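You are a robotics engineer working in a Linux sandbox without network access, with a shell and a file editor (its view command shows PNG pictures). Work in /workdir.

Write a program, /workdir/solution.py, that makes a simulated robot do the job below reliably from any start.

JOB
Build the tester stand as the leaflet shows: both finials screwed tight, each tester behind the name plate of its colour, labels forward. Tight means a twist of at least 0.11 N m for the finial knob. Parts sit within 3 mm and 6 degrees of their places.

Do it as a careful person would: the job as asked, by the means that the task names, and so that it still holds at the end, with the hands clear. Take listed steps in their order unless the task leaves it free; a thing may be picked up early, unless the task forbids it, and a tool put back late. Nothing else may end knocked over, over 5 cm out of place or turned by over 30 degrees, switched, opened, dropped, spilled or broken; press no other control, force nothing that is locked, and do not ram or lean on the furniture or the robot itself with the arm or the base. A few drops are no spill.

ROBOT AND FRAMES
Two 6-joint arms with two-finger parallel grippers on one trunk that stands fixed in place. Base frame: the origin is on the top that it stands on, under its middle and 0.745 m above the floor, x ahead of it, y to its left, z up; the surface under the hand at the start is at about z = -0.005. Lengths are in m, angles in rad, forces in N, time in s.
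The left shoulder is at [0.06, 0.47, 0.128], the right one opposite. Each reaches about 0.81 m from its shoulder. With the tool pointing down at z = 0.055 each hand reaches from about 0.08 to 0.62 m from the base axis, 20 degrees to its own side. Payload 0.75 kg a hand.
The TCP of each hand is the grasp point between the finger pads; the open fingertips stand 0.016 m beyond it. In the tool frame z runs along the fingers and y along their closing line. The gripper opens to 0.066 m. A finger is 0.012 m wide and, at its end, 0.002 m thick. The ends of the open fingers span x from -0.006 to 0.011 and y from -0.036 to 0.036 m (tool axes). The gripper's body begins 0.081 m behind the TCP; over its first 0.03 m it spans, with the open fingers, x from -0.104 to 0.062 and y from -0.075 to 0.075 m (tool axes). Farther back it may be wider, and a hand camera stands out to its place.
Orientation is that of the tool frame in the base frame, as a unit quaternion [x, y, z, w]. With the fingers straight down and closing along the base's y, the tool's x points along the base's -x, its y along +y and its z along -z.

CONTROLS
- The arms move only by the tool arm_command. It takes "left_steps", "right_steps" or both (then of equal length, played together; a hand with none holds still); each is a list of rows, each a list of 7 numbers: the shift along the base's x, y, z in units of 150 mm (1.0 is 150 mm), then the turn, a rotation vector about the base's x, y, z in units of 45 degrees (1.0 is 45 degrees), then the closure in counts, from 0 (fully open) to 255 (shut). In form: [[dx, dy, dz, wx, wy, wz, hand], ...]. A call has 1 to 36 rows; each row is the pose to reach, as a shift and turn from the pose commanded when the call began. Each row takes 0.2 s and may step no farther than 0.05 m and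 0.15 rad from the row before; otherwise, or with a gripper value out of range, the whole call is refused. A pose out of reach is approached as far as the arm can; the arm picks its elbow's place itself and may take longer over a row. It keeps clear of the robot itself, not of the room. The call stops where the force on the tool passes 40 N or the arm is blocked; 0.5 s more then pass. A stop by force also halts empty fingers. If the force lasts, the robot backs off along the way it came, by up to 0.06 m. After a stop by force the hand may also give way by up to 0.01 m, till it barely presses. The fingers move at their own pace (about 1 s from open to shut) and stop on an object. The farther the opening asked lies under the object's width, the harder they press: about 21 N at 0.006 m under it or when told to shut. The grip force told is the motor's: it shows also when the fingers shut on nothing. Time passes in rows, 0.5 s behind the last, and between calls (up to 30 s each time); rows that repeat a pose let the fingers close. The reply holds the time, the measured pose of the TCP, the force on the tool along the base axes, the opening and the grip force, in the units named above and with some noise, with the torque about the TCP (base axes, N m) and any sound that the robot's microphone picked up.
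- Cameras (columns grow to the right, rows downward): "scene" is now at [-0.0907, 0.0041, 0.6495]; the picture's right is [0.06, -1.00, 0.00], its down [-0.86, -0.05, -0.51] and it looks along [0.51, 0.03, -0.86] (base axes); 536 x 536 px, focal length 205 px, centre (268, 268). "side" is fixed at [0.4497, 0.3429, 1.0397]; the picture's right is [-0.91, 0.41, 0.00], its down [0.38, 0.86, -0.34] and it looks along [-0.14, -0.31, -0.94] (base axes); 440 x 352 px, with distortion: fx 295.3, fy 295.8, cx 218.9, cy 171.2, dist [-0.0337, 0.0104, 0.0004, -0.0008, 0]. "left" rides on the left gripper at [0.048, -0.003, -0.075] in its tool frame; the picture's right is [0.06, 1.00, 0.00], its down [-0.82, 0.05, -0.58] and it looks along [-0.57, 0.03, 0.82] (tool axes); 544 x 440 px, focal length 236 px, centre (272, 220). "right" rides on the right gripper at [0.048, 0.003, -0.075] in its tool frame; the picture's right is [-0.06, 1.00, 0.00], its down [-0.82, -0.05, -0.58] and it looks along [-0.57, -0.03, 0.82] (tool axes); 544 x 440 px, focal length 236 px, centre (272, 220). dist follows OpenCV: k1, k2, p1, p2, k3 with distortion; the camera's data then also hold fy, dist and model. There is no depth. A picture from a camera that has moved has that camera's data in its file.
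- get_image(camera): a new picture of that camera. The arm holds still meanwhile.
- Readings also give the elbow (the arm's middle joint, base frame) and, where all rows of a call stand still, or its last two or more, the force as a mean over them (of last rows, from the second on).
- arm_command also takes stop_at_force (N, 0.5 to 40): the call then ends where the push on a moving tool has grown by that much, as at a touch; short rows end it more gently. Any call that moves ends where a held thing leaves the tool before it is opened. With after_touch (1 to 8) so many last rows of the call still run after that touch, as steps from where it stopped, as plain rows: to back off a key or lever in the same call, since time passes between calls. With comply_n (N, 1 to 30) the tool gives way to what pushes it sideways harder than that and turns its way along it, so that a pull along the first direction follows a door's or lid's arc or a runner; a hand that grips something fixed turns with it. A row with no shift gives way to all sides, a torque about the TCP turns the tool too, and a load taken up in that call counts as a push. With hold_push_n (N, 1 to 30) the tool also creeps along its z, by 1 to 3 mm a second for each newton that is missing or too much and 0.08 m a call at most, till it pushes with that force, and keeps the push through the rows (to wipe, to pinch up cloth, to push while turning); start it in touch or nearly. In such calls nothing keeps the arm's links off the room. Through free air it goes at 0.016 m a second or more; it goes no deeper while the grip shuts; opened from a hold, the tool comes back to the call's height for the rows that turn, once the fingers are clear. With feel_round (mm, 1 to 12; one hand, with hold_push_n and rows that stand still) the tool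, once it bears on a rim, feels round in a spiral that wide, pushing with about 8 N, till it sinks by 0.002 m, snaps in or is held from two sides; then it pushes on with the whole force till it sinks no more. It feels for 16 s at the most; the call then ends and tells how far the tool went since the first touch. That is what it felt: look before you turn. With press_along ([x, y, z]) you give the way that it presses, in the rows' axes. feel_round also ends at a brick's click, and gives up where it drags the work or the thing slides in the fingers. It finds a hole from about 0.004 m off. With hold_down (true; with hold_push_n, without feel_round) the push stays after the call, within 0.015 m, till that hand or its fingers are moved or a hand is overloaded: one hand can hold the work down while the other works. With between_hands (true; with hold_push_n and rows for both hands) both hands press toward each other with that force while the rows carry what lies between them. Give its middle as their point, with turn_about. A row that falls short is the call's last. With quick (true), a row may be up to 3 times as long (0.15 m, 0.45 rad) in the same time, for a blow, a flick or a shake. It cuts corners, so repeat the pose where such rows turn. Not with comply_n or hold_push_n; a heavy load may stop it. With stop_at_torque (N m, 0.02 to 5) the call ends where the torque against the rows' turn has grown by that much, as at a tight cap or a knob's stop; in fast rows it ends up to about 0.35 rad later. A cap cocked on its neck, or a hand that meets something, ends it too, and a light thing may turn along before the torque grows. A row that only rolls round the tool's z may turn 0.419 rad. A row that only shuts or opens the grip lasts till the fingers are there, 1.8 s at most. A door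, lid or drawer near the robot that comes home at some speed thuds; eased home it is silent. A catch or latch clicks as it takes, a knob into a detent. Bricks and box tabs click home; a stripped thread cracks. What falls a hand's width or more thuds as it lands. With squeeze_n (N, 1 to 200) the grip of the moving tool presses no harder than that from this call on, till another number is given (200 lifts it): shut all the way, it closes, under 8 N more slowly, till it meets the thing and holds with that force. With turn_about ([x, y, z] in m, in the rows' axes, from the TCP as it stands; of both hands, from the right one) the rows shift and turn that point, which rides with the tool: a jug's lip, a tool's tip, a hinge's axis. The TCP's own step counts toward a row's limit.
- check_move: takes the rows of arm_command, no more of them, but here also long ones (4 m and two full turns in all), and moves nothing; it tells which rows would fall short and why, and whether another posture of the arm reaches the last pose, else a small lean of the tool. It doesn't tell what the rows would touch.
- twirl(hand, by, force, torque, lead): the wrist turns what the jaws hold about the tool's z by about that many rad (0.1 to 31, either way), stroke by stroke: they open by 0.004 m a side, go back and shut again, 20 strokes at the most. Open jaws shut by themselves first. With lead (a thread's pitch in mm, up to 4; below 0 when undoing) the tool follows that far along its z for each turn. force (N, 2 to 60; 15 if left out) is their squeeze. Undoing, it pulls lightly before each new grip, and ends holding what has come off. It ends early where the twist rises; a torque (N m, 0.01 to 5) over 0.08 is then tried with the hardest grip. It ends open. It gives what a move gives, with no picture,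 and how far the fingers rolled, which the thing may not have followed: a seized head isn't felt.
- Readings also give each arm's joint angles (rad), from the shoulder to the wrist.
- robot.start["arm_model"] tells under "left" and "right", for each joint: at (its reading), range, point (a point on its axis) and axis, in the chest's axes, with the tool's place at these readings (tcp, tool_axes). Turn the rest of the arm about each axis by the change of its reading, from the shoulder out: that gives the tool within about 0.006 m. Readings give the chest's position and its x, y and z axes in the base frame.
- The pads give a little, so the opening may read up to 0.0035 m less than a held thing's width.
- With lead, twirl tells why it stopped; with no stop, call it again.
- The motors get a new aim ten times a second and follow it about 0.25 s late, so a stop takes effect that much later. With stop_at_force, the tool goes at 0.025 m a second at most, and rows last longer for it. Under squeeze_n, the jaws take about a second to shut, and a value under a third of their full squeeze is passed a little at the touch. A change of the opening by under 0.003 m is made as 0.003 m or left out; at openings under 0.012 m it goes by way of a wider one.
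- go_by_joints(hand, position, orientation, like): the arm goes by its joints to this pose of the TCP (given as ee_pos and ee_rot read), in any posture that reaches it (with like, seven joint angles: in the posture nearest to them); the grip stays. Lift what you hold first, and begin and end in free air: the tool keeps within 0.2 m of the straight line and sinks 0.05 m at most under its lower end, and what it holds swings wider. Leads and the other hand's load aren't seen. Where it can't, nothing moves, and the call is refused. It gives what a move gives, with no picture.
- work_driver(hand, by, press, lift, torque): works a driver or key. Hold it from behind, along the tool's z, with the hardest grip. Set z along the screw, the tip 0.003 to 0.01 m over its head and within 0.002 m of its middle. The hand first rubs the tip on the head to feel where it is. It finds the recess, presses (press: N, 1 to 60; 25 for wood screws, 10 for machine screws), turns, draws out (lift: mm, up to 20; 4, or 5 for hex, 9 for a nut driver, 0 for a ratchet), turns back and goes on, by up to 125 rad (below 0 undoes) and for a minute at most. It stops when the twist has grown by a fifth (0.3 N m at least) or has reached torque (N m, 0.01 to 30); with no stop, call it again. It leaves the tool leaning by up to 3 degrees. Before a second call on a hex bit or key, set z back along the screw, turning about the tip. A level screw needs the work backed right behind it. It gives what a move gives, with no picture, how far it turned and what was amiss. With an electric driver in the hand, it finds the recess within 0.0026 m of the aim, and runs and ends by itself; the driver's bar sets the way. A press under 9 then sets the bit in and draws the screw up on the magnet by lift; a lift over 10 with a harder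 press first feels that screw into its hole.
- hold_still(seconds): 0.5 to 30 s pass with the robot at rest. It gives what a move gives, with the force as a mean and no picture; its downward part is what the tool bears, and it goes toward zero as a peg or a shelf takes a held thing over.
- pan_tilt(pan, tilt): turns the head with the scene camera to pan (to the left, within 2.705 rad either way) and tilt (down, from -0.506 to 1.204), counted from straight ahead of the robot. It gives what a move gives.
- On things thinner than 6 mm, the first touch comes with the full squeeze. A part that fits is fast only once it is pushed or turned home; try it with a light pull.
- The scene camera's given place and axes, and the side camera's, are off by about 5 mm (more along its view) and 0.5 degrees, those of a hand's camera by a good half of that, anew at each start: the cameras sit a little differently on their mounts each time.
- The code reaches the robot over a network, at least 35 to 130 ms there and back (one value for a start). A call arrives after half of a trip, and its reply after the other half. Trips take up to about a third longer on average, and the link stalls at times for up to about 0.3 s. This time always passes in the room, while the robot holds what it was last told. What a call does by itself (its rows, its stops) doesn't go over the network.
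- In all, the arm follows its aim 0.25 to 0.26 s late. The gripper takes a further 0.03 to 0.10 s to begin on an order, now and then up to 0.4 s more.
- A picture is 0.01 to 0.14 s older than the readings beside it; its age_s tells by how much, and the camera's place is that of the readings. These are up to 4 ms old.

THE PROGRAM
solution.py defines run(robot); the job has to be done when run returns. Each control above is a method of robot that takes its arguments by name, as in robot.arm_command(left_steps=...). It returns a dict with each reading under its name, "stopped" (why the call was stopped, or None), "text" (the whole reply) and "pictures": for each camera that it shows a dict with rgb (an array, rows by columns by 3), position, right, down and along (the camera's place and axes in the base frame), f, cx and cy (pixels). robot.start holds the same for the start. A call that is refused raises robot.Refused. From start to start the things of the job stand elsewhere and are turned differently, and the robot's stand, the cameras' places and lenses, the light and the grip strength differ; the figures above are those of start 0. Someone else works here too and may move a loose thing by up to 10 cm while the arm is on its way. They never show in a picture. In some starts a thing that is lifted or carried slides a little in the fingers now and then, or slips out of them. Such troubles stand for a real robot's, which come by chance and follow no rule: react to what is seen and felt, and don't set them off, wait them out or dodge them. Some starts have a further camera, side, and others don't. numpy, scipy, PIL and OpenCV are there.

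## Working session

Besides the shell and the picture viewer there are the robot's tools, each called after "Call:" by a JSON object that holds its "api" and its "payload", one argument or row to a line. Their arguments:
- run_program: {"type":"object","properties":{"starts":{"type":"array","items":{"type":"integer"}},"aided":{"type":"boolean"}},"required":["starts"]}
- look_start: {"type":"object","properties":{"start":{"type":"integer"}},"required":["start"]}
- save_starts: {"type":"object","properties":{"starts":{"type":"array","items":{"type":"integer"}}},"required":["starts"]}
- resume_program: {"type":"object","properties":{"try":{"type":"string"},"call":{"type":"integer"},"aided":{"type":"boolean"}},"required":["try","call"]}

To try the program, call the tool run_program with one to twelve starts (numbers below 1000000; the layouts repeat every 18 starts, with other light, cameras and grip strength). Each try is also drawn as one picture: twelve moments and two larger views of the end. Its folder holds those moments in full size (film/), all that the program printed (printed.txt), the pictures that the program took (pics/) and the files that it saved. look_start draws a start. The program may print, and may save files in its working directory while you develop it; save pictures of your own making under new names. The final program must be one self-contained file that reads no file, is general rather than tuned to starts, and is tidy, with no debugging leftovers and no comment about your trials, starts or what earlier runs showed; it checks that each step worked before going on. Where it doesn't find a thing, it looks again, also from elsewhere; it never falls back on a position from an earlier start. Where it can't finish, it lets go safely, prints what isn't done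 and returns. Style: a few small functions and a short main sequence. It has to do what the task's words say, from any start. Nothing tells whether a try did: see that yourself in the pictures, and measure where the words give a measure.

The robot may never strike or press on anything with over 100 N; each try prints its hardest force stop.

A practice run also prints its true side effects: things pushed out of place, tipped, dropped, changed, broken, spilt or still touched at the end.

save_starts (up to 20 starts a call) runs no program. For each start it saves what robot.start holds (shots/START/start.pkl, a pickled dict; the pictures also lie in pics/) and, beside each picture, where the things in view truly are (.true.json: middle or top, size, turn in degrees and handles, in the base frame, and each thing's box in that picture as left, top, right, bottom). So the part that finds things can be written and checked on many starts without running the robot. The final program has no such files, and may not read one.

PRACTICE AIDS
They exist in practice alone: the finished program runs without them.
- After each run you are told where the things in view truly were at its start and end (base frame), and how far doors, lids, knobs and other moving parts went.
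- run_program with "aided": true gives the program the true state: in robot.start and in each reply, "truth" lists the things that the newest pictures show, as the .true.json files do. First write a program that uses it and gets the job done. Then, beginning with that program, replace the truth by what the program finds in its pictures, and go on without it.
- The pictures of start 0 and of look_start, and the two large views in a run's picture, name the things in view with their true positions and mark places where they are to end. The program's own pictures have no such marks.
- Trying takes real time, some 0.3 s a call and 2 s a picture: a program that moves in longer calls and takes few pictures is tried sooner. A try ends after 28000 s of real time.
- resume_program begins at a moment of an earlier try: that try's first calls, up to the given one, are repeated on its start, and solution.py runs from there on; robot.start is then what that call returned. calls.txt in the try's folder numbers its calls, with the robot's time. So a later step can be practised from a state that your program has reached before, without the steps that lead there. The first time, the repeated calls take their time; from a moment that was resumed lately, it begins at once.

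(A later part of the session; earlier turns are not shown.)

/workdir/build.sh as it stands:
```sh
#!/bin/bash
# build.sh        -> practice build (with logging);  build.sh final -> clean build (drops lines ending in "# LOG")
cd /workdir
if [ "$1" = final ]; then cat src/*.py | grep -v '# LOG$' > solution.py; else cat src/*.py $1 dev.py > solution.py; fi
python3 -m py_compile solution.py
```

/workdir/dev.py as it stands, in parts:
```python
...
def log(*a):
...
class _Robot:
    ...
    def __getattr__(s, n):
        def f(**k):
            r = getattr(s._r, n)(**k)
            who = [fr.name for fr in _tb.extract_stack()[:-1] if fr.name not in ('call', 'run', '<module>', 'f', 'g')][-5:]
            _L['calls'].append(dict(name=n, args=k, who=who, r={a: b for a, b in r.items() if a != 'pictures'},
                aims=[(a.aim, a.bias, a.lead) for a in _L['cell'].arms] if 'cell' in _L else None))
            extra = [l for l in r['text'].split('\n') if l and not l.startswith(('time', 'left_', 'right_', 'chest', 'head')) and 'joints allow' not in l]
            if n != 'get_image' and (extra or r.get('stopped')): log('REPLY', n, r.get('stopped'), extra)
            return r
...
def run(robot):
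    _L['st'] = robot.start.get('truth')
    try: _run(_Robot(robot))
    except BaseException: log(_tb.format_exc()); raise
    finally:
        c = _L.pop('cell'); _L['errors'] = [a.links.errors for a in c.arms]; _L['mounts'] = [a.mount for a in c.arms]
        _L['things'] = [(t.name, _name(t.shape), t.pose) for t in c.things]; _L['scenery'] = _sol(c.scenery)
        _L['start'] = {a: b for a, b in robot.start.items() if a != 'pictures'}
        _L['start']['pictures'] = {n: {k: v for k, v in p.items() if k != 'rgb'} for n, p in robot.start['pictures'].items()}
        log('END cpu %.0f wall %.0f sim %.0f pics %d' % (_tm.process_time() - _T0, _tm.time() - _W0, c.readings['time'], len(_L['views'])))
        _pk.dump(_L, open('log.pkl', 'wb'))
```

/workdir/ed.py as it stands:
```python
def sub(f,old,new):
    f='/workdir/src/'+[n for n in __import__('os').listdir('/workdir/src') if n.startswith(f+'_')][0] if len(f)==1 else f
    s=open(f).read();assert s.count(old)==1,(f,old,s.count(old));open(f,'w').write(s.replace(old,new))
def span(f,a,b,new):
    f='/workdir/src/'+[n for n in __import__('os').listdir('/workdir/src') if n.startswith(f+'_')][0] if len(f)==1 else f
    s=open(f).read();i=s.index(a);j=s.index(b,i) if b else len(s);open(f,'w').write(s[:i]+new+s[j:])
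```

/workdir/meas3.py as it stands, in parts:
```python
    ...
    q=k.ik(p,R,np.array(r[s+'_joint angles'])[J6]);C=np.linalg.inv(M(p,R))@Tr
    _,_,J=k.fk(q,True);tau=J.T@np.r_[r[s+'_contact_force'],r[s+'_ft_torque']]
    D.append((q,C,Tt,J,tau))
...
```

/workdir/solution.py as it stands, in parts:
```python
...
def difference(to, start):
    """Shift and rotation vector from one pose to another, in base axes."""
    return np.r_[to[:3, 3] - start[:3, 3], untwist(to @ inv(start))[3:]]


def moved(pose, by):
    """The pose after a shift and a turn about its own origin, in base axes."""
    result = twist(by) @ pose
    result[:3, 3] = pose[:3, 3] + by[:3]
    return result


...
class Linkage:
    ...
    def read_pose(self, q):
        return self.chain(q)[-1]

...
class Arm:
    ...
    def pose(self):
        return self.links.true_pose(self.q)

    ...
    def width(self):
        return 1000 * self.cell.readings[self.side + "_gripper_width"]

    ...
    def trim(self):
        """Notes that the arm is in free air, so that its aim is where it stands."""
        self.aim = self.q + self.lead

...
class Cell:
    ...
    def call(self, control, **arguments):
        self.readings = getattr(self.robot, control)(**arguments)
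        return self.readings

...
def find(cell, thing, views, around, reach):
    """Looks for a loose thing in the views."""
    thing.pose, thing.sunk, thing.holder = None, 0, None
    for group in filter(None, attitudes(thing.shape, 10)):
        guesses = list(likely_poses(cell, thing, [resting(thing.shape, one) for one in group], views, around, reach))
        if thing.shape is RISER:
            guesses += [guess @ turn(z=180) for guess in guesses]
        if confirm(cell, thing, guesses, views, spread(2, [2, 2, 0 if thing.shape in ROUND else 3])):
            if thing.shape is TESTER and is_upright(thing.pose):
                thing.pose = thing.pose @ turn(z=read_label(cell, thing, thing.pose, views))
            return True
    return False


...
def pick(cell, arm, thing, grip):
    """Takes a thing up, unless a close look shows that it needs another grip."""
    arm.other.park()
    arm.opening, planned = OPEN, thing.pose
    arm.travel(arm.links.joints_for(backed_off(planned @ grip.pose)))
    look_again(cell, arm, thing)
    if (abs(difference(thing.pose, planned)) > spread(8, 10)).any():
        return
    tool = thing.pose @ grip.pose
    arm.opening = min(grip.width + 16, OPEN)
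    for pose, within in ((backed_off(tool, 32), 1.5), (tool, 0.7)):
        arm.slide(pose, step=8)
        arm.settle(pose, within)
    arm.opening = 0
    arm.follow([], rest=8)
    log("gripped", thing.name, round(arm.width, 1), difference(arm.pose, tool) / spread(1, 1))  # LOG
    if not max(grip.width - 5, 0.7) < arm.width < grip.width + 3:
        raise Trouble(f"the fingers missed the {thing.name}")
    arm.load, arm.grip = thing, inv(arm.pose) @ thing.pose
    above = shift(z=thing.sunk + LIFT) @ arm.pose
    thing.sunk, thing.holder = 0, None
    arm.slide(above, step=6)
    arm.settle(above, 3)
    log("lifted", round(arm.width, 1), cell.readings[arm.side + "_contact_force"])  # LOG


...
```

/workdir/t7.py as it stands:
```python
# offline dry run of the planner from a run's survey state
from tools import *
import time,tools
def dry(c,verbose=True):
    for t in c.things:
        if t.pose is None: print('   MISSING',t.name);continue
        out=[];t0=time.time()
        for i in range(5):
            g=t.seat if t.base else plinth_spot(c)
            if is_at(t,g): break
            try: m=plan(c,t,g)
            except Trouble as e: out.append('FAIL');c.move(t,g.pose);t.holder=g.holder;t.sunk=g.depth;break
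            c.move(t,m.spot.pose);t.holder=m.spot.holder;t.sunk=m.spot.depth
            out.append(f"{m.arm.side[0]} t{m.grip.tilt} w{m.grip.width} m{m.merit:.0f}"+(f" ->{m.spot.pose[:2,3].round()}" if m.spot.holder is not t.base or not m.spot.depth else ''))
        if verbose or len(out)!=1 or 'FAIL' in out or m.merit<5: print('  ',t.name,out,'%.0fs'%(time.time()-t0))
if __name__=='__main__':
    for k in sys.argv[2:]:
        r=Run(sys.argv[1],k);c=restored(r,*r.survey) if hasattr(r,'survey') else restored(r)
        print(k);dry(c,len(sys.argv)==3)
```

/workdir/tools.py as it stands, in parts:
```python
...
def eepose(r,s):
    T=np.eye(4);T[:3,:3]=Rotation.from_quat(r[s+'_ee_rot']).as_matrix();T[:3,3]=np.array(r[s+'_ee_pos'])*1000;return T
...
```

Call:
{"api": "run_program", "payload": {
  "starts": [0,1,4,7,14],
  "aided": true
}}

```text
start 0: the program crashed; ended at 2 s after 1 calls; force stops 0; side effects: none; picture: runs/012_start0/film.png
truly, at the start (base frame, m): display plinth middle [0.223, 0.002, 0.011], turned 82.0 degrees; riser middle [0.312, 0.385, 0.027], turned -102.0 degrees; display post middle [0.394, -0.207, 0.097], turned -93.0 degrees; display post middle [0.387, -0.357, 0.097], turned -93.0 degrees; header card middle [0.397, 0.286, 0.035], turned -90.0 degrees; name plate middle [0.25, 0.214, 0.013], turned -90.0 degrees; tester middle [0.249, -0.316, 0.053], turned -58.0 degrees; name plate middle [0.185, 0.246, 0.013], turned -90.0 degrees; tester middle [0.319, -0.204, 0.053], turned -68.0 degrees; name plate middle [0.25, 0.358, 0.013], turned -90.0 degrees; tester middle [0.313, -0.354, 0.053], turned -83.0 degrees; name plate middle [0.185, 0.326, 0.013], turned -90.0 degrees; tester middle [0.326, -0.262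, 0.053], turned -8.0 degrees; name plate middle [0.25, 0.286, 0.013], turned -90.0 degrees; tester middle [0.253, -0.236, 0.053], turned -108.0 degrees; blotter cup middle [0.477, -0.317, 0.009], turned 87.0 degrees
truly, at the end (base frame, m): display plinth middle [0.223, 0.002, 0.011], turned 82.0 degrees; riser middle [0.312, 0.385, 0.027], turned -102.0 degrees; display post middle [0.394, -0.207, 0.097], turned -93.0 degrees; display post middle [0.387, -0.357, 0.097], turned -93.0 degrees; header card middle [0.397, 0.286, 0.035], turned -90.0 degrees; name plate middle [0.25, 0.214, 0.013], turned -90.0 degrees; tester middle [0.249, -0.316, 0.053], turned -58.0 degrees; name plate middle [0.185, 0.246, 0.013], turned -90.0 degrees; tester middle [0.319, -0.204, 0.053], turned -68.0 degrees; name plate middle [0.25, 0.358, 0.013], turned -90.0 degrees; tester middle [0.313, -0.354, 0.053], turned -83.0 degrees; name plate middle [0.185, 0.326, 0.013], turned -90.0 degrees; tester middle [0.326, -0.262, 0.053], turned -8.0 degrees; name plate middle [0.25, 0.286, 0.013], turned -90.0 degrees; tester middle [0.253, -0.236, 0.053], turned -108.0 degrees; blotter cup middle [0.477, -0.317, 0.009], turned 87.0 degrees
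Traceback (most recent call last):
  File "solution.py", line 1299, in run
    try: _run(_Robot(robot))
         ~~~~^^^^^^^^^^^^^^^
  File "solution.py", line 1230, in run
    survey(cell)
    ~~~~~~^^^^^^
  File "solution.py", line 896, in survey
    arm.follow([arm.q - [0, 0.11, 0, 0, 0, 0]], step=20)
    ~~~~~~~~~~^^^^^^^^^^^^^^^^^^^^^^^^^^^^^^^^^^^^^^^^^^
  File "solution.py", line 515, in follow
    reply = self.cell.call("arm_command", **{self.side + "_steps": rows})
  File "solution.py", line 661, in call
    self.readings = getattr(self.robot, control)(**arguments)
                    ~~~~~~~~~~~~~~~~~~~~~~~~~~~~^^^^^^^^^^^^^
  File "solution.py", line 1273, in f
    aims=[(a.aim, a.bias, a.lead) for a in _L['cell'].arms] if 'cell' in _L else None))
                  ^^^^^^
AttributeError: 'Arm' object has no attribute 'bias'

start 1: the program crashed; ended at 2 s after 1 calls; force stops 0; side effects: none; picture: runs/012_start1/film.png
truly, at the start (base frame, m): display plinth middle [0.344, -0.106, 0.007], turned -88.0 degrees; riser middle [0.372, 0.178, 0.023], turned -92.0 degrees; display post middle [0.427, -0.319, 0.094], turned -95.0 degrees; display post middle [0.414, -0.468, 0.094], turned -95.0 degrees; header card middle [0.444, 0.175, 0.031], turned -92.0 degrees; name plate middle [0.295, 0.108, 0.009], turned -92.0 degrees; tester middle [0.294, -0.414, 0.049], turned 174.0 degrees; name plate middle [0.231, 0.143, 0.009], turned -92.0 degrees; tester middle [0.34, -0.297, 0.049], turned 92.0 degrees; name plate middle [0.3, 0.252, 0.009], turned -92.0 degrees; tester middle [0.339, -0.461, 0.049], turned -85.0 degrees; name plate middle [0.234, 0.223, 0.009], turned -92.0 degrees; tester middle [0.346, -0.386, 0.049], turned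 -125.0 degrees; name plate middle [0.297, 0.18, 0.009], turned -92.0 degrees; tester middle [0.283, -0.323, 0.049], turned -38.0 degrees; blotter cup middle [0.416, -0.414, 0.052], turned 144.0 degrees
truly, at the end (base frame, m): display plinth middle [0.344, -0.106, 0.007], turned -88.0 degrees; riser middle [0.372, 0.178, 0.023], turned -92.0 degrees; display post middle [0.427, -0.319, 0.094], turned -95.0 degrees; display post middle [0.414, -0.468, 0.094], turned -95.0 degrees; header card middle [0.444, 0.175, 0.031], turned -92.0 degrees; name plate middle [0.295, 0.108, 0.009], turned -92.0 degrees; tester middle [0.294, -0.414, 0.049], turned 174.0 degrees; name plate middle [0.231, 0.143, 0.009], turned -92.0 degrees; tester middle [0.34, -0.297, 0.049], turned 92.0 degrees; name plate middle [0.3, 0.252, 0.009], turned -92.0 degrees; tester middle [0.339, -0.461, 0.049], turned -85.0 degrees; name plate middle [0.234, 0.223, 0.009], turned -92.0 degrees; tester middle [0.346, -0.386, 0.049], turned -125.0 degrees; name plate middle [0.297, 0.18, 0.009], turned -92.0 degrees; tester middle [0.283, -0.323, 0.049], turned -38.0 degrees; blotter cup middle [0.416, -0.414, 0.052], turned 144.0 degrees
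Traceback (most recent call last):
  File "solution.py", line 1299, in run
    try: _run(_Robot(robot))
         ~~~~^^^^^^^^^^^^^^^
  File "solution.py", line 1230, in run
    survey(cell)
    ~~~~~~^^^^^^
  File "solution.py", line 896, in survey
    arm.follow([arm.q - [0, 0.11, 0, 0, 0, 0]], step=20)
    ~~~~~~~~~~^^^^^^^^^^^^^^^^^^^^^^^^^^^^^^^^^^^^^^^^^^
  File "solution.py", line 515, in follow
    reply = self.cell.call("arm_command", **{self.side + "_steps": rows})
  File "solution.py", line 661, in call
    self.readings = getattr(self.robot, control)(**arguments)
                    ~~~~~~~~~~~~~~~~~~~~~~~~~~~~^^^^^^^^^^^^^
  File "solution.py", line 1273, in f
    aims=[(a.aim, a.bias, a.lead) for a in _L['cell'].arms] if 'cell' in _L else None))
                  ^^^^^^
AttributeError: 'Arm' object has no attribute 'bias'

start 4: the program crashed; ended at 2 s after 1 calls; force stops 0; side effects: none; picture: runs/012_start4/film.png
truly, at the start (base frame, m): display plinth middle [0.327, 0.064, 0.008], turned -84.0 degrees; riser middle [0.357, 0.353, 0.024], turned -86.0 degrees; display post middle [0.49, -0.121, 0.095], turned -80.0 degrees; display post middle [0.515, -0.269, 0.095], turned -80.0 degrees; header card middle [0.429, 0.359, 0.032], turned -86.0 degrees; name plate middle [0.288, 0.275, 0.01], turned -86.0 degrees; tester middle [0.371, -0.258, 0.05], turned -45.0 degrees; name plate middle [0.221, 0.302, 0.01], turned -86.0 degrees; tester middle [0.416, -0.134, 0.05], turned -55.0 degrees; name plate middle [0.277, 0.419, 0.01], turned -86.0 degrees; tester middle [0.441, -0.282, 0.05], turned -70.0 degrees; name plate middle [0.214, 0.382, 0.01], turned -86.0 degrees; tester middle [0.443, -0.215, 0.05], turned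 110.0 degrees; name plate middle [0.282, 0.347, 0.01], turned -86.0 degrees; tester middle [0.358, -0.179, 0.05], turned -95.0 degrees; blotter cup middle [0.522, -0.385, 0.007], turned 11.0 degrees
truly, at the end (base frame, m): display plinth middle [0.327, 0.064, 0.008], turned -84.0 degrees; riser middle [0.357, 0.353, 0.024], turned -86.0 degrees; display post middle [0.49, -0.121, 0.095], turned -80.0 degrees; display post middle [0.515, -0.269, 0.095], turned -80.0 degrees; header card middle [0.429, 0.359, 0.032], turned -86.0 degrees; name plate middle [0.288, 0.275, 0.01], turned -86.0 degrees; tester middle [0.371, -0.258, 0.05], turned -45.0 degrees; name plate middle [0.221, 0.302, 0.01], turned -86.0 degrees; tester middle [0.416, -0.134, 0.05], turned -55.0 degrees; name plate middle [0.277, 0.419, 0.01], turned -86.0 degrees; tester middle [0.441, -0.282, 0.05], turned -70.0 degrees; name plate middle [0.214, 0.382, 0.01], turned -86.0 degrees; tester middle [0.443, -0.215, 0.05], turned 110.0 degrees; name plate middle [0.282, 0.347, 0.01], turned -86.0 degrees; tester middle [0.358, -0.179, 0.05], turned -95.0 degrees; blotter cup middle [0.522, -0.385, 0.007], turned 11.0 degrees
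Traceback (most recent call last):
  File "solution.py", line 1299, in run
    try: _run(_Robot(robot))
         ~~~~^^^^^^^^^^^^^^^
  File "solution.py", line 1230, in run
    survey(cell)
    ~~~~~~^^^^^^
  File "solution.py", line 896, in survey
    arm.follow([arm.q - [0, 0.11, 0, 0, 0, 0]], step=20)
    ~~~~~~~~~~^^^^^^^^^^^^^^^^^^^^^^^^^^^^^^^^^^^^^^^^^^
  File "solution.py", line 515, in follow
    reply = self.cell.call("arm_command", **{self.side + "_steps": rows})
  File "solution.py", line 661, in call
    self.readings = getattr(self.robot, control)(**arguments)
                    ~~~~~~~~~~~~~~~~~~~~~~~~~~~~^^^^^^^^^^^^^
  File "solution.py", line 1273, in f
    aims=[(a.aim, a.bias, a.lead) for a in _L['cell'].arms] if 'cell' in _L else None))
                  ^^^^^^
AttributeError: 'Arm' object has no attribute 'bias'

start 7: the program crashed; ended at 2 s after 1 calls; force stops 0; side effects: none; picture: runs/012_start7/film.png
truly, at the start (base frame, m): display plinth middle [0.373, -0.039, 0.01], turned -81.0 degrees; riser middle [0.369, 0.295, 0.026], turned -73.0 degrees; display post middle [0.49, -0.236, 0.096], turned -84.0 degrees; display post middle [0.504, -0.386, 0.096], turned -84.0 degrees; header card middle [0.44, 0.282, 0.034], turned -77.0 degrees; name plate middle [0.313, 0.179, 0.012], turned -77.0 degrees; tester middle [0.362, -0.364, 0.052], turned -49.0 degrees; name plate middle [0.242, 0.196, 0.012], turned -77.0 degrees; tester middle [0.415, -0.244, 0.052], turned -59.0 degrees; name plate middle [0.281, 0.32, 0.012], turned -77.0 degrees; tester middle [0.431, -0.406, 0.052], turned 155.0 degrees; name plate middle [0.224, 0.274, 0.012], turned -77.0 degrees; tester middle [0.411, -0.323, 0.052], turned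 -79.0 degrees; name plate middle [0.297, 0.25, 0.012], turned -77.0 degrees; tester middle [0.354, -0.285, 0.052], turned -99.0 degrees; blotter cup middle [0.345, -0.507, 0.009], turned 6.0 degrees
truly, at the end (base frame, m): display plinth middle [0.373, -0.039, 0.01], turned -81.0 degrees; riser middle [0.369, 0.295, 0.026], turned -73.0 degrees; display post middle [0.49, -0.236, 0.096], turned -84.0 degrees; display post middle [0.504, -0.386, 0.096], turned -84.0 degrees; header card middle [0.44, 0.282, 0.034], turned -77.0 degrees; name plate middle [0.313, 0.179, 0.012], turned -77.0 degrees; tester middle [0.362, -0.364, 0.052], turned -49.0 degrees; name plate middle [0.242, 0.196, 0.012], turned -77.0 degrees; tester middle [0.415, -0.244, 0.052], turned -59.0 degrees; name plate middle [0.281, 0.32, 0.012], turned -77.0 degrees; tester middle [0.431, -0.406, 0.052], turned 155.0 degrees; name plate middle [0.224, 0.274, 0.012], turned -77.0 degrees; tester middle [0.411, -0.323, 0.052], turned -79.0 degrees; name plate middle [0.297, 0.25, 0.012], turned -77.0 degrees; tester middle [0.354, -0.285, 0.052], turned -99.0 degrees; blotter cup middle [0.345, -0.507, 0.009], turned 6.0 degrees
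Traceback (most recent call last):
  File "solution.py", line 1299, in run
    try: _run(_Robot(robot))
         ~~~~^^^^^^^^^^^^^^^
  File "solution.py", line 1230, in run
    survey(cell)
    ~~~~~~^^^^^^
  File "solution.py", line 896, in survey
    arm.follow([arm.q - [0, 0.11, 0, 0, 0, 0]], step=20)
    ~~~~~~~~~~^^^^^^^^^^^^^^^^^^^^^^^^^^^^^^^^^^^^^^^^^^
  File "solution.py", line 515, in follow
    reply = self.cell.call("arm_command", **{self.side + "_steps": rows})
  File "solution.py", line 661, in call
    self.readings = getattr(self.robot, control)(**arguments)
                    ~~~~~~~~~~~~~~~~~~~~~~~~~~~~^^^^^^^^^^^^^
  File "solution.py", line 1273, in f
    aims=[(a.aim, a.bias, a.lead) for a in _L['cell'].arms] if 'cell' in _L else None))
                  ^^^^^^
AttributeError: 'Arm' object has no attribute 'bias'

start 14: the program crashed; ended at 2 s after 1 calls; force stops 0; side effects: none; picture: runs/012_start14/film.png
truly, at the start (base frame, m): display plinth middle [0.373, -0.003, 0.007], turned 6.0 degrees; riser middle [0.373, 0.297, 0.023], turned 91.0 degrees; display post middle [0.453, -0.192, 0.094], turned -88.0 degrees; display post middle [0.457, -0.342, 0.094], turned -88.0 degrees; header card middle [0.463, 0.27, 0.031], turned -88.0 degrees; name plate middle [0.318, 0.193, 0.009], turned -88.0 degrees; tester middle [0.316, -0.311, 0.049], turned -53.0 degrees; name plate middle [0.252, 0.223, 0.009], turned -88.0 degrees; tester middle [0.378, -0.195, 0.049], turned -63.0 degrees; name plate middle [0.314, 0.337, 0.009], turned -88.0 degrees; tester middle [0.382, -0.344, 0.049], turned -78.0 degrees; name plate middle [0.25, 0.303, 0.009], turned -88.0 degrees; tester middle [0.369, -0.262, 0.049],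 turned 55.0 degrees; name plate middle [0.316, 0.265, 0.009], turned -88.0 degrees; tester middle [0.314, -0.231, 0.049], turned -103.0 degrees; blotter cup middle [0.546, -0.254, 0.006], turned -84.0 degrees
truly, at the end (base frame, m): display plinth middle [0.373, -0.003, 0.007], turned 6.0 degrees; riser middle [0.373, 0.297, 0.023], turned 91.0 degrees; display post middle [0.453, -0.192, 0.094], turned -88.0 degrees; display post middle [0.457, -0.342, 0.094], turned -88.0 degrees; header card middle [0.463, 0.27, 0.031], turned -88.0 degrees; name plate middle [0.318, 0.193, 0.009], turned -88.0 degrees; tester middle [0.316, -0.311, 0.049], turned -53.0 degrees; name plate middle [0.252, 0.223, 0.009], turned -88.0 degrees; tester middle [0.378, -0.195, 0.049], turned -63.0 degrees; name plate middle [0.314, 0.337, 0.009], turned -88.0 degrees; tester middle [0.382, -0.344, 0.049], turned -78.0 degrees; name plate middle [0.25, 0.303, 0.009], turned -88.0 degrees; tester middle [0.369, -0.262, 0.049], turned 55.0 degrees; name plate middle [0.316, 0.265, 0.009], turned -88.0 degrees; tester middle [0.314, -0.231, 0.049], turned -103.0 degrees; blotter cup middle [0.546, -0.254, 0.006], turned -84.0 degrees
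Traceback (most recent call last):
  File "solution.py", line 1299, in run
    try: _run(_Robot(robot))
         ~~~~^^^^^^^^^^^^^^^
  File "solution.py", line 1230, in run
    survey(cell)
    ~~~~~~^^^^^^
  File "solution.py", line 896, in survey
    arm.follow([arm.q - [0, 0.11, 0, 0, 0, 0]], step=20)
    ~~~~~~~~~~^^^^^^^^^^^^^^^^^^^^^^^^^^^^^^^^^^^^^^^^^^
  File "solution.py", line 515, in follow
    reply = self.cell.call("arm_command", **{self.side + "_steps": rows})
  File "solution.py", line 661, in call
    self.readings = getattr(self.robot, control)(**arguments)
                    ~~~~~~~~~~~~~~~~~~~~~~~~~~~~^^^^^^^^^^^^^
  File "solution.py", line 1273, in f
    aims=[(a.aim, a.bias, a.lead) for a in _L['cell'].arms] if 'cell' in _L else None))
                  ^^^^^^
AttributeError: 'Arm' object has no attribute 'bias'
```

```bash
cd /workdir && python3 - <<'E'
from ed import *
sub('dev.py',"(a.aim, a.bias, a.lead)","(a.aim, a.lead)")
sub('dev.py',"except BaseException: log(_tb.format_exc()); raise","except Exception as e: log(_tb.format_exc()); print('CRASH', repr(e))")
E
cat > smoke.py <<'E'
# smoke.py run start [full]: runs solution.py on an ideal mock robot from a logged survey (vision stubbed); log in /tmp/smoke/log.txt
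import sys,os,runpy,numpy as np,tools,time
from scipy.spatial.transform import Rotation
r=tools.Run(sys.argv[1],sys.argv[2]);os.makedirs('/tmp/smoke',exist_ok=True);os.chdir('/tmp/smoke')
G={};exec(compile(open('/workdir/solution.py').read(),'/workdir/solution.py','exec'),G)
class Mock:
    class Refused(Exception): pass
    def __init__(s):
        s.P={k:tools.eepose(r.start,k) for k in('left','right')};s.W={k:66. for k in s.P};s.t=0
        s.start=dict(r.start);s.start.pop('truth',0);s.M=dict(zip(s.P,r.mounts));s.want=0
    def rep(s,**k):
        d=dict(stopped=None,text='',time=s.t)
        for a,P in s.P.items(): d.update({a+'_ee_pos':P[:3,3]/1000,a+'_ee_rot':Rotation.from_matrix(P[:3,:3]).as_quat(),a+'_gripper_width':s.W[a]/1000,a+'_contact_force':[0,0,0],a+'_ft_torque':[0,0,0]})
        return dict(d,**k)
    def arm_command(s,**k):
        for a in s.P:
            rows=k.get(a+'_steps')
            if rows:
                assert 1<=len(rows)<=36;P0=s.P[a];s.t+=.2*len(rows)+.5
                for w in rows:
                    P=tools.moved(P0,np.array(w[:6])*np.repeat([150,np.pi/4],3));d=tools.difference(P,s.P[a]);assert np.linalg.norm(d[:3])<=50 and np.linalg.norm(d[3:])<=.15 and 0<=w[6]<=255,d;s.P[a]=P
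                s.W[a]=s.want if w[6]==255 else 66*(1-w[6]/255)
        return s.rep()
    def twirl(s,hand,**k): s.W[hand]=32;return s.rep(text=open('/workdir/twirl.txt').read())
    def pan_tilt(s,**k): return s.rep()
    def hold_still(s,**k): return s.rep()
    def get_image(s,camera):
        p=dict(r.start['pictures'][camera],rgb=np.full((440,544,3),100,'u1'))
        if camera in s.P: C=s.P[camera]@s.M[camera];p.update(position=C[:3,3]/1000,right=C[:3,0],down=C[:3,1],along=C[:3,2])
        return dict(pictures={camera:p},text='')
F=G['Fit'];fi=F.__init__
def f(s,*a,**k): fi(s,*a,**k);s.quality=.9*(s.count>0)
F.__init__=f;F.search=lambda s:None;F.refine=lambda s,x:None
G['View'].likeness=lambda s,p,h:np.ones(len(p));rl=G['read_label'];G['read_label']=lambda *a:0*np.nan_to_num(rl(*a))
sv=G['survey']
def survey(c):
    if len(sys.argv)>3: sv(c)
    th,sc,_=r.survey if hasattr(r,'survey') else (r.things,r.scenery,0)
    for a,e in zip(c.arms,r.errors): a.links.errors=e;c.robot._r.P[a.side]=a.links.read_pose(a.home)
    c.call('hold_still')
    for a in c.arms: a.trim()
    c.scenery=[(eval(a,G),p) for a,p in sc]
    for t,(n,sh,p,*x) in zip(c.things,th): t.pose=p;t.sunk=(x+[0])[0]
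    c.table=c.plinth.pose[2,3]
G['survey']=survey
np.seterr(all='ignore');G['run'](Mock());print(os.popen('grep -A30 Traceback log.txt;tail -1 log.txt').read())
E
echo tight > twirl.txt; ./build.sh && OMP_NUM_THREADS=1 python3 smoke.py 10 0
```

```text
Trying again: the fingers missed the riser.
Trying again: the fingers missed the riser.
Trying again: the fingers missed the riser.
Trying again: the fingers missed the riser.
Trying again: the fingers missed the riser.
Trying again: the fingers missed the riser.
Trying again: the fingers missed the riser.
Trying again: the fingers missed the riser.
the riser could not be put in its place
Trying again: the fingers missed the left post.
Trying again: the fingers missed the left post.
Trying again: the fingers missed the left post.
Trying again: the fingers missed the left post.
Trying again: the fingers missed the left post.
Trying again: the fingers missed the left post.
Trying again: the fingers missed the left post.
Trying again: the fingers missed the left post.
the left post could not be put in its place
Trying again: the fingers missed the right post.
Trying again: the fingers missed the right post.
Trying again: the fingers missed the right post.
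Trying again: the fingers missed the right post.
Trying again: the fingers missed the right post.
Trying again: the fingers missed the right post.
Trying again: the fingers missed the right post.
Trying again: the fingers missed the right post.
the right post could not be put in its place
Trying again: the fingers missed the header card.
Trying again: the fingers missed the header card.
Trying again: the fingers missed the header card.
Trying again: the fingers missed the header card.
Trying again: the fingers missed the header card.
Trying again: the fingers missed the header card.
Trying again: the fingers missed the header card.
Trying again: the fingers missed the header card.
the header card could not be put in its place
Trying again: the fingers missed the finial of the left post.
Trying again: the fingers missed the finial of the left post.
Trying again: the fingers missed the finial of the left post.
Trying again: the fingers missed the finial of the left post.
Trying again: the fingers missed the finial of the left post.
Trying again: the fingers missed the finial of the left post.
Trying again: the fingers missed the finial of the left post.
Trying again: the fingers missed the finial of the left post.
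the finial of the left post could not be put in its place
Trying again: the fingers missed the finial of the right post.
Trying again: the fingers missed the finial of the right post.
Trying again: the fingers missed the finial of the right post.
Trying again: the fingers missed the finial of the right post.
Trying again: the fingers missed the finial of the right post.
Trying again: the fingers missed the finial of the right post.
Trying again: the fingers missed the finial of the right post.
Trying again: the fingers missed the finial of the right post.
the finial of the right post could not be put in its place
Trying again: the fingers missed the purple plate.
Trying again: the fingers missed the purple plate.
Trying again: the fingers missed the purple plate.
Trying again: the fingers missed the purple plate.
Trying again: the fingers missed the purple plate.
Trying again: the fingers missed the purple plate.
Trying again: the fingers missed the purple plate.
Trying again: the fingers missed the purple plate.
the purple plate could not be put in its place
Trying again: the fingers missed the blue plate.
Trying again: the fingers missed the blue plate.
Trying again: the fingers missed the blue plate.
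Trying again: the fingers missed the blue plate.
Trying again: the fingers missed the blue plate.
Trying again: the fingers missed the blue plate.
Trying again: the fingers missed the blue plate.
Trying again: the fingers missed the blue plate.
the blue plate could not be put in its place
Trying again: the fingers missed the green plate.
Trying again: the fingers missed the green plate.
Trying again: the fingers missed the green plate.
Trying again: the fingers missed the green plate.
Trying again: the fingers missed the green plate.
Trying again: the fingers missed the green plate.
Trying again: the fingers missed the green plate.
Trying again: the fingers missed the green plate.
the green plate could not be put in its place
Trying again: the fingers missed the pink plate.
Trying again: the fingers missed the pink plate.
Trying again: the fingers missed the pink plate.
Trying again: the fingers missed the pink plate.
Trying again: the fingers missed the pink plate.
Trying again: the fingers missed the pink plate.
Trying again: the fingers missed the pink plate.
Trying again: the fingers missed the pink plate.
the pink plate could not be put in its place
Trying again: the fingers missed the amber plate.
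Trying again: the fingers missed the amber plate.
Trying again: the fingers missed the amber plate.
Trying again: the fingers missed the amber plate.
Trying again: the fingers missed the amber plate.
Trying again: the fingers missed the amber plate.
Trying again: the fingers missed the amber plate.
Trying again: the fingers missed the amber plate.
the amber plate could not be put in its place
Trying again: the fingers missed the blue tester.
Trying again: the fingers missed the blue tester.
Trying again: the fingers missed the blue tester.
Trying again: the fingers missed the blue tester.
Trying again: the fingers missed the blue tester.
Trying again: the fingers missed the blue tester.
Trying again: the fingers missed the blue tester.
Trying again: the fingers missed the blue tester.
the blue tester could not be put in its place
Trying again: the fingers missed the blotter cup.
Trying again: the fingers missed the blotter cup.
Trying again: the fingers missed the blotter cup.
Trying again: the fingers missed the blotter cup.
Trying again: the fingers missed the blotter cup.
Trying again: the fingers missed the blotter cup.
Trying again: the fingers missed the blotter cup.
Trying again: the fingers missed the blotter cup.
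the blotter cup could not be put in its place
Trying again: the fingers missed the purple tester.
Trying again: the fingers missed the purple tester.
Trying again: the fingers missed the purple tester.
Trying again: the fingers missed the purple tester.
Trying again: the fingers missed the purple tester.
Trying again: the fingers missed the purple tester.
Trying again: the fingers missed the purple tester.
Trying again: the fingers missed the purple tester.
the purple tester could not be put in its place
Trying again: the fingers missed the amber tester.
Trying again: the fingers missed the amber tester.
Trying again: the fingers missed the amber tester.
Trying again: the fingers missed the amber tester.
Trying again: the fingers missed the amber tester.
Trying again: the fingers missed the amber tester.
Trying again: the fingers missed the amber tester.
Trying again: the fingers missed the amber tester.
the amber tester could not be put in its place
Trying again: the fingers missed the pink tester.
Trying again: the fingers missed the pink tester.
Trying again: the fingers missed the pink tester.
Trying again: the fingers missed the pink tester.
Trying again: the fingers missed the pink tester.
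Trying again: the fingers missed the pink tester.
Trying again: the fingers missed the pink tester.
Trying again: the fingers missed the pink tester.
the pink tester could not be put in its place
Trying again: the fingers missed the green tester.
Trying again: the fingers missed the green tester.
Trying again: the fingers missed the green tester.
Trying again: the fingers missed the green tester.
Trying again: the fingers missed the green tester.
Trying again: the fingers missed the green tester.
Trying again: the fingers missed the green tester.
Trying again: the fingers missed the green tester.
the green tester could not be put in its place
[1793] END cpu 197 wall 204 sim 3048 pics 136
```

```bash
cd /workdir && python3 - <<'E'
from ed import *
sub('smoke.py',"G['survey']=survey","G['survey']=survey;pk=G['pick']\ndef pick(c,a,t,g): c.robot._r.want=g.width;return pk(c,a,t,g)\nG['pick']=pick")
E
OMP_NUM_THREADS=1 python3 smoke.py 10 0 | uniq -c | tail -20
```

```text
      1 [687] END cpu 65 wall 67 sim 1490 pics 54
      1 
```

Call:
{"api": "run_program", "payload": {
  "starts": [0,1,4,14],
  "aided": true
}}

```text
start 0: the program ran to its end; ended at 6 s after 4 calls; force stops 0; side effects: none; picture: runs/013_start0/film.png
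truly, at the start (base frame, m): display plinth middle [0.223, 0.002, 0.011], turned 82.0 degrees; riser middle [0.312, 0.385, 0.027], turned -102.0 degrees; display post middle [0.394, -0.207, 0.097], turned -93.0 degrees; display post middle [0.387, -0.357, 0.097], turned -93.0 degrees; header card middle [0.397, 0.286, 0.035], turned -90.0 degrees; name plate middle [0.25, 0.214, 0.013], turned -90.0 degrees; tester middle [0.249, -0.316, 0.053], turned -58.0 degrees; name plate middle [0.185, 0.246, 0.013], turned -90.0 degrees; tester middle [0.319, -0.204, 0.053], turned -68.0 degrees; name plate middle [0.25, 0.358, 0.013], turned -90.0 degrees; tester middle [0.313, -0.354, 0.053], turned -83.0 degrees; name plate middle [0.185, 0.326, 0.013], turned -90.0 degrees; tester middle [0.326, -0.262, 0.053], turned -8.0 degrees; name plate middle [0.25, 0.286, 0.013], turned -90.0 degrees; tester middle [0.253, -0.236, 0.053], turned -108.0 degrees; blotter cup middle [0.477, -0.317, 0.009], turned 87.0 degrees
truly, at the end (base frame, m): display plinth middle [0.223, 0.002, 0.011], turned 82.0 degrees; riser middle [0.312, 0.385, 0.027], turned -102.0 degrees; display post middle [0.394, -0.207, 0.097], turned -93.0 degrees; display post middle [0.387, -0.357, 0.097], turned -93.0 degrees; header card middle [0.397, 0.286, 0.035], turned -90.0 degrees; name plate middle [0.25, 0.214, 0.013], turned -90.0 degrees; tester middle [0.249, -0.316, 0.053], turned -58.0 degrees; name plate middle [0.185, 0.246, 0.013], turned -90.0 degrees; tester middle [0.319, -0.204, 0.053], turned -68.0 degrees; name plate middle [0.25, 0.358, 0.013], turned -90.0 degrees; tester middle [0.313, -0.354, 0.053], turned -83.0 degrees; name plate middle [0.185, 0.326, 0.013], turned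 -90.0 degrees; tester middle [0.326, -0.262, 0.053], turned -8.0 degrees; name plate middle [0.25, 0.286, 0.013], turned -90.0 degrees; tester middle [0.253, -0.236, 0.053], turned -108.0 degrees; blotter cup middle [0.477, -0.317, 0.009], turned 87.0 degrees
CRASH Refused('row 1 steps farther than a row can; nothing moved')

start 1: the program ran to its end; ended at 910 s after 464 calls; force stops 2, the hardest at 40 N; side effects: none; picture: runs/013_start1/film.png
truly, at the start (base frame, m): display plinth middle [0.344, -0.106, 0.007], turned -88.0 degrees; riser middle [0.372, 0.178, 0.023], turned -92.0 degrees; display post middle [0.427, -0.319, 0.094], turned -95.0 degrees; display post middle [0.414, -0.468, 0.094], turned -95.0 degrees; header card middle [0.444, 0.175, 0.031], turned -92.0 degrees; name plate middle [0.295, 0.108, 0.009], turned -92.0 degrees; tester middle [0.294, -0.414, 0.049], turned 174.0 degrees; name plate middle [0.231, 0.143, 0.009], turned -92.0 degrees; tester middle [0.34, -0.297, 0.049], turned 92.0 degrees; name plate middle [0.3, 0.252, 0.009], turned -92.0 degrees; tester middle [0.339, -0.461, 0.049], turned -85.0 degrees; name plate middle [0.234, 0.223, 0.009], turned -92.0 degrees; tester middle [0.346, -0.386, 0.049], turned -125.0 degrees; name plate middle [0.297, 0.18, 0.009], turned -92.0 degrees; tester middle [0.283, -0.323, 0.049], turned -38.0 degrees; blotter cup middle [0.416, -0.414, 0.052], turned 144.0 degrees
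truly, at the end (base frame, m): display plinth middle [0.202, -0.08, 0.007], turned -91.0 degrees; riser middle [0.227, -0.081, 0.034], turned -91.0 degrees; display post middle [0.275, 0.113, 0.025], turned -91.0 degrees; display post middle [0.269, -0.193, 0.096], turned -91.0 degrees; header card middle [0.337, -0.073, -0.007], turned -92.0 degrees; name plate middle [0.294, 0.108, 0.009], turned -92.0 degrees; tester middle [0.294, -0.414, 0.049], turned 174.0 degrees; name plate middle [0.229, 0.142, 0.009], turned -92.0 degrees; tester middle [0.34, -0.297, 0.049], turned 92.0 degrees; name plate middle [0.298, 0.252, 0.009], turned -92.0 degrees; tester middle [0.339, -0.461, 0.049], turned -85.0 degrees; name plate middle [0.232, 0.222, 0.009], turned -92.0 degrees; tester middle [0.346, -0.386, 0.049], turned -125.0 degrees; name plate middle [0.225, -0.145, 0.054], turned -93.0 degrees; tester middle [0.283, -0.323, 0.049], turned -38.0 degrees; blotter cup middle [0.416, -0.414, 0.052], turned 144.0 degrees
s place.
Trying again: no hand can bring the left post to its place.
Trying again: no hand can bring the left post to its place.
Trying again: no hand can bring the left post to its place.
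the left post could not be put in its place
Trying again: the header card is not where it was.
Trying again: no hand can bring the header card to its place.
Trying again: no hand can bring the header card to its place.
Trying again: no hand can bring the header card to its place.
Trying again: no hand can bring the header card to its place.
Trying again: no hand can bring the header card to its place.
Trying again: no hand can bring the header card to its place.
Trying again: no hand can bring the header card to its place.
the header card could not be put in its place
Trying again: no hand can bring the finial of the left post to its place.
Trying again: no hand can bring the finial of the left post to its place.
Trying again: no hand can bring the finial of the left post to its place.
Trying again: no hand can bring the finial of the left post to its place.
Trying again: no hand can bring the finial of the left post to its place.
Trying again: no hand can bring the finial of the left post to its place.
Trying again: no hand can bring the finial of the left post to its place.
Trying again: no hand can bring the finial of the left post to its place.
the finial of the left post could not be put in its place
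Trying again: the fingers missed the finial of the right post.
Trying again: the fingers missed the finial of the right post.
Trying again: the fingers missed the finial of the right post.
Trying again: the fingers missed the finial of the right post.
Trying again: the fingers missed the finial of the right post.
Trying again: the fingers missed the finial of the right post.
Trying again: the fingers missed the finial of the right post.
Trying again: the fingers missed the finial of the right post.
the finial of the right post could not be put in its place
Trying again: the left arm was stopped (stopped in row 4 (left hand): the force on the tool passed its limit at 40 N (the readings are from after the stop); the commanded pose is now the measured one).
Trying again: the left arm was stopped (stopped in row 8 (left hand): the force on the tool passed its limit at 40 N (the readings are from after the stop); the commanded pose is now the measured one).
Trying again: the purple plate is not where it was.
CRASH Refused('row 1 steps farther than a row can; nothing moved')

start 4: the program ran to its end; ended at 2174 s after 1076 calls; force stops 3, the hardest at 44 N; side effects: wj tester amber is still touched; picture: runs/013_start4/film.png
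truly, at the start (base frame, m): display plinth middle [0.327, 0.064, 0.008], turned -84.0 degrees; riser middle [0.357, 0.353, 0.024], turned -86.0 degrees; display post middle [0.49, -0.121, 0.095], turned -80.0 degrees; display post middle [0.515, -0.269, 0.095], turned -80.0 degrees; header card middle [0.429, 0.359, 0.032], turned -86.0 degrees; name plate middle [0.288, 0.275, 0.01], turned -86.0 degrees; tester middle [0.371, -0.258, 0.05], turned -45.0 degrees; name plate middle [0.221, 0.302, 0.01], turned -86.0 degrees; tester middle [0.416, -0.134, 0.05], turned -55.0 degrees; name plate middle [0.277, 0.419, 0.01], turned -86.0 degrees; tester middle [0.441, -0.282, 0.05], turned -70.0 degrees; name plate middle [0.214, 0.382, 0.01], turned -86.0 degrees; tester middle [0.443, -0.215, 0.05], turned 110.0 degrees; name plate middle [0.282, 0.347, 0.01], turned -86.0 degrees; tester middle [0.358, -0.179, 0.05], turned -95.0 degrees; blotter cup middle [0.522, -0.385, 0.007], turned 11.0 degrees
truly, at the end (base frame, m): display plinth middle [0.17, 0.011, 0.008], turned -96.0 degrees; riser middle [0.195, 0.009, 0.035], turned -96.0 degrees; display post middle [0.326, 0.079, 0.006], turned -165.0 degrees; display post middle [0.229, -0.107, 0.097], turned 84.0 degrees; header card middle [0.303, 0.007, -0.006], turned -99.0 degrees; name plate middle [0.106, 0.094, 0.028], turned -96.0 degrees; tester middle [0.142, 0.089, 0.093], turned -98.0 degrees; name plate middle [0.102, 0.02, 0.026], turned -96.0 degrees; tester middle [0.416, -0.134, 0.05], turned -55.0 degrees; name plate middle [0.091, -0.056, 0.028], turned -96.0 degrees; tester middle [0.441, -0.282, 0.05], turned -70.0 degrees; name plate middle [0.152, 0.088, 0.026], turned -113.0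 degrees; tester middle [0.208, 0.072, 0.081], turned -99.0 degrees; name plate middle [0.169, -0.053, 0.057], turned -96.0 degrees; tester middle [0.196, -0.055, 0.081], turned -93.0 degrees; blotter cup middle [0.522, -0.385, 0.007], turned 11.0 degrees
of the right post to its place.
Trying again: no hand can bring the finial of the right post to its place.
Trying again: no hand can bring the finial of the right post to its place.
Trying again: no hand can bring the finial of the right post to its place.
Trying again: no hand can bring the finial of the right post to its place.
Trying again: no hand can bring the finial of the right post to its place.
Trying again: no hand can bring the finial of the right post to its place.
Trying again: no hand can bring the finial of the right post to its place.
the finial of the right post could not be put in its place
Trying again: the blue plate is not where it was.
Trying again: no hand can bring the blue plate to its place.
Trying again: no hand can bring the blue plate to its place.
Trying again: no hand can bring the blue plate to its place.
Trying again: no hand can bring the blue plate to its place.
Trying again: no hand can bring the blue plate to its place.
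Trying again: no hand can bring the blue plate to its place.
the blue plate could not be put in its place
Trying again: the pink plate is not where it was.
Trying again: no free way for the left arm.
Trying again: no hand can bring the pink plate to its place.
Trying again: no hand can bring the pink plate to its place.
Trying again: no hand can bring the pink plate to its place.
Trying again: no hand can bring the pink plate to its place.
Trying again: no hand can bring the pink plate to its place.
Trying again: no hand can bring the pink plate to its place.
the pink plate could not be put in its place
Trying again: no hand can bring the blotter cup to its place.
Trying again: no hand can bring the blotter cup to its place.
Trying again: no hand can bring the blotter cup to its place.
Trying again: no hand can bring the blotter cup to its place.
Trying again: no hand can bring the blotter cup to its place.
Trying again: no hand can bring the blotter cup to its place.
Trying again: no hand can bring the blotter cup to its place.
Trying again: no hand can bring the blotter cup to its place.
the blotter cup could not be put in its place
Trying again: the amber tester does not go in.
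Trying again: the amber tester does not go in.
Trying again: the amber tester does not go in.
Trying again: the amber tester does not go in.
Trying again: the amber tester does not go in.
Trying again: the amber tester does not go in.
Trying again: the amber tester does not go in.
the amber tester could not be put in its place

start 14: the program ran to its end; ended at 223 s after 82 calls; force stops 1, the hardest at 40 N; side effects: none; picture: runs/013_start14/film.png
truly, at the start (base frame, m): display plinth middle [0.373, -0.003, 0.007], turned 6.0 degrees; riser middle [0.373, 0.297, 0.023], turned 91.0 degrees; display post middle [0.453, -0.192, 0.094], turned -88.0 degrees; display post middle [0.457, -0.342, 0.094], turned -88.0 degrees; header card middle [0.463, 0.27, 0.031], turned -88.0 degrees; name plate middle [0.318, 0.193, 0.009], turned -88.0 degrees; tester middle [0.316, -0.311, 0.049], turned -53.0 degrees; name plate middle [0.252, 0.223, 0.009], turned -88.0 degrees; tester middle [0.378, -0.195, 0.049], turned -63.0 degrees; name plate middle [0.314, 0.337, 0.009], turned -88.0 degrees; tester middle [0.382, -0.344, 0.049], turned -78.0 degrees; name plate middle [0.25, 0.303, 0.009], turned -88.0 degrees; tester middle [0.369, -0.262, 0.049], turned 55.0 degrees; name plate middle [0.316, 0.265, 0.009], turned -88.0 degrees; tester middle [0.314, -0.231, 0.049], turned -103.0 degrees; blotter cup middle [0.546, -0.254, 0.006], turned -84.0 degrees
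truly, at the end (base frame, m): display plinth middle [0.372, -0.013, 0.007], turned 7.0 degrees; riser middle [0.373, 0.297, 0.023], turned 91.0 degrees; display post middle [0.453, -0.192, 0.094], turned -88.0 degrees; display post middle [0.457, -0.342, 0.094], turned -88.0 degrees; header card middle [0.463, 0.27, 0.031], turned -88.0 degrees; name plate middle [0.318, 0.193, 0.009], turned -88.0 degrees; tester middle [0.316, -0.311, 0.049], turned -53.0 degrees; name plate middle [0.252, 0.223, 0.009], turned -88.0 degrees; tester middle [0.378, -0.195, 0.049], turned -63.0 degrees; name plate middle [0.314, 0.337, 0.009], turned -88.0 degrees; tester middle [0.382, -0.344, 0.049], turned -78.0 degrees; name plate middle [0.25, 0.303, 0.009], turned -88.0 degrees; tester middle [0.369, -0.262, 0.049], turned 55.0 degrees; name plate middle [0.316, 0.265, 0.009], turned -88.0 degrees; tester middle [0.314, -0.231, 0.049], turned -103.0 degrees; blotter cup middle [0.546, -0.254, 0.006], turned -84.0 degrees
Trying again: the right arm was stopped (stopped in row 6 (right hand): the force on the tool passed its limit at 40 N (the readings are from after the stop); the commanded pose is now the measured one).
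Trying again: the right arm was stopped (stopped in row 3 (right hand): the held thing left the tool; the commanded pose is now the measured one).
CRASH ValueError('matmul: Input operand 0 does not have enough dimensions (has 0, gufunc core with signature (n?,k),(k,m?)->(n?,m?) requires 1)')
```

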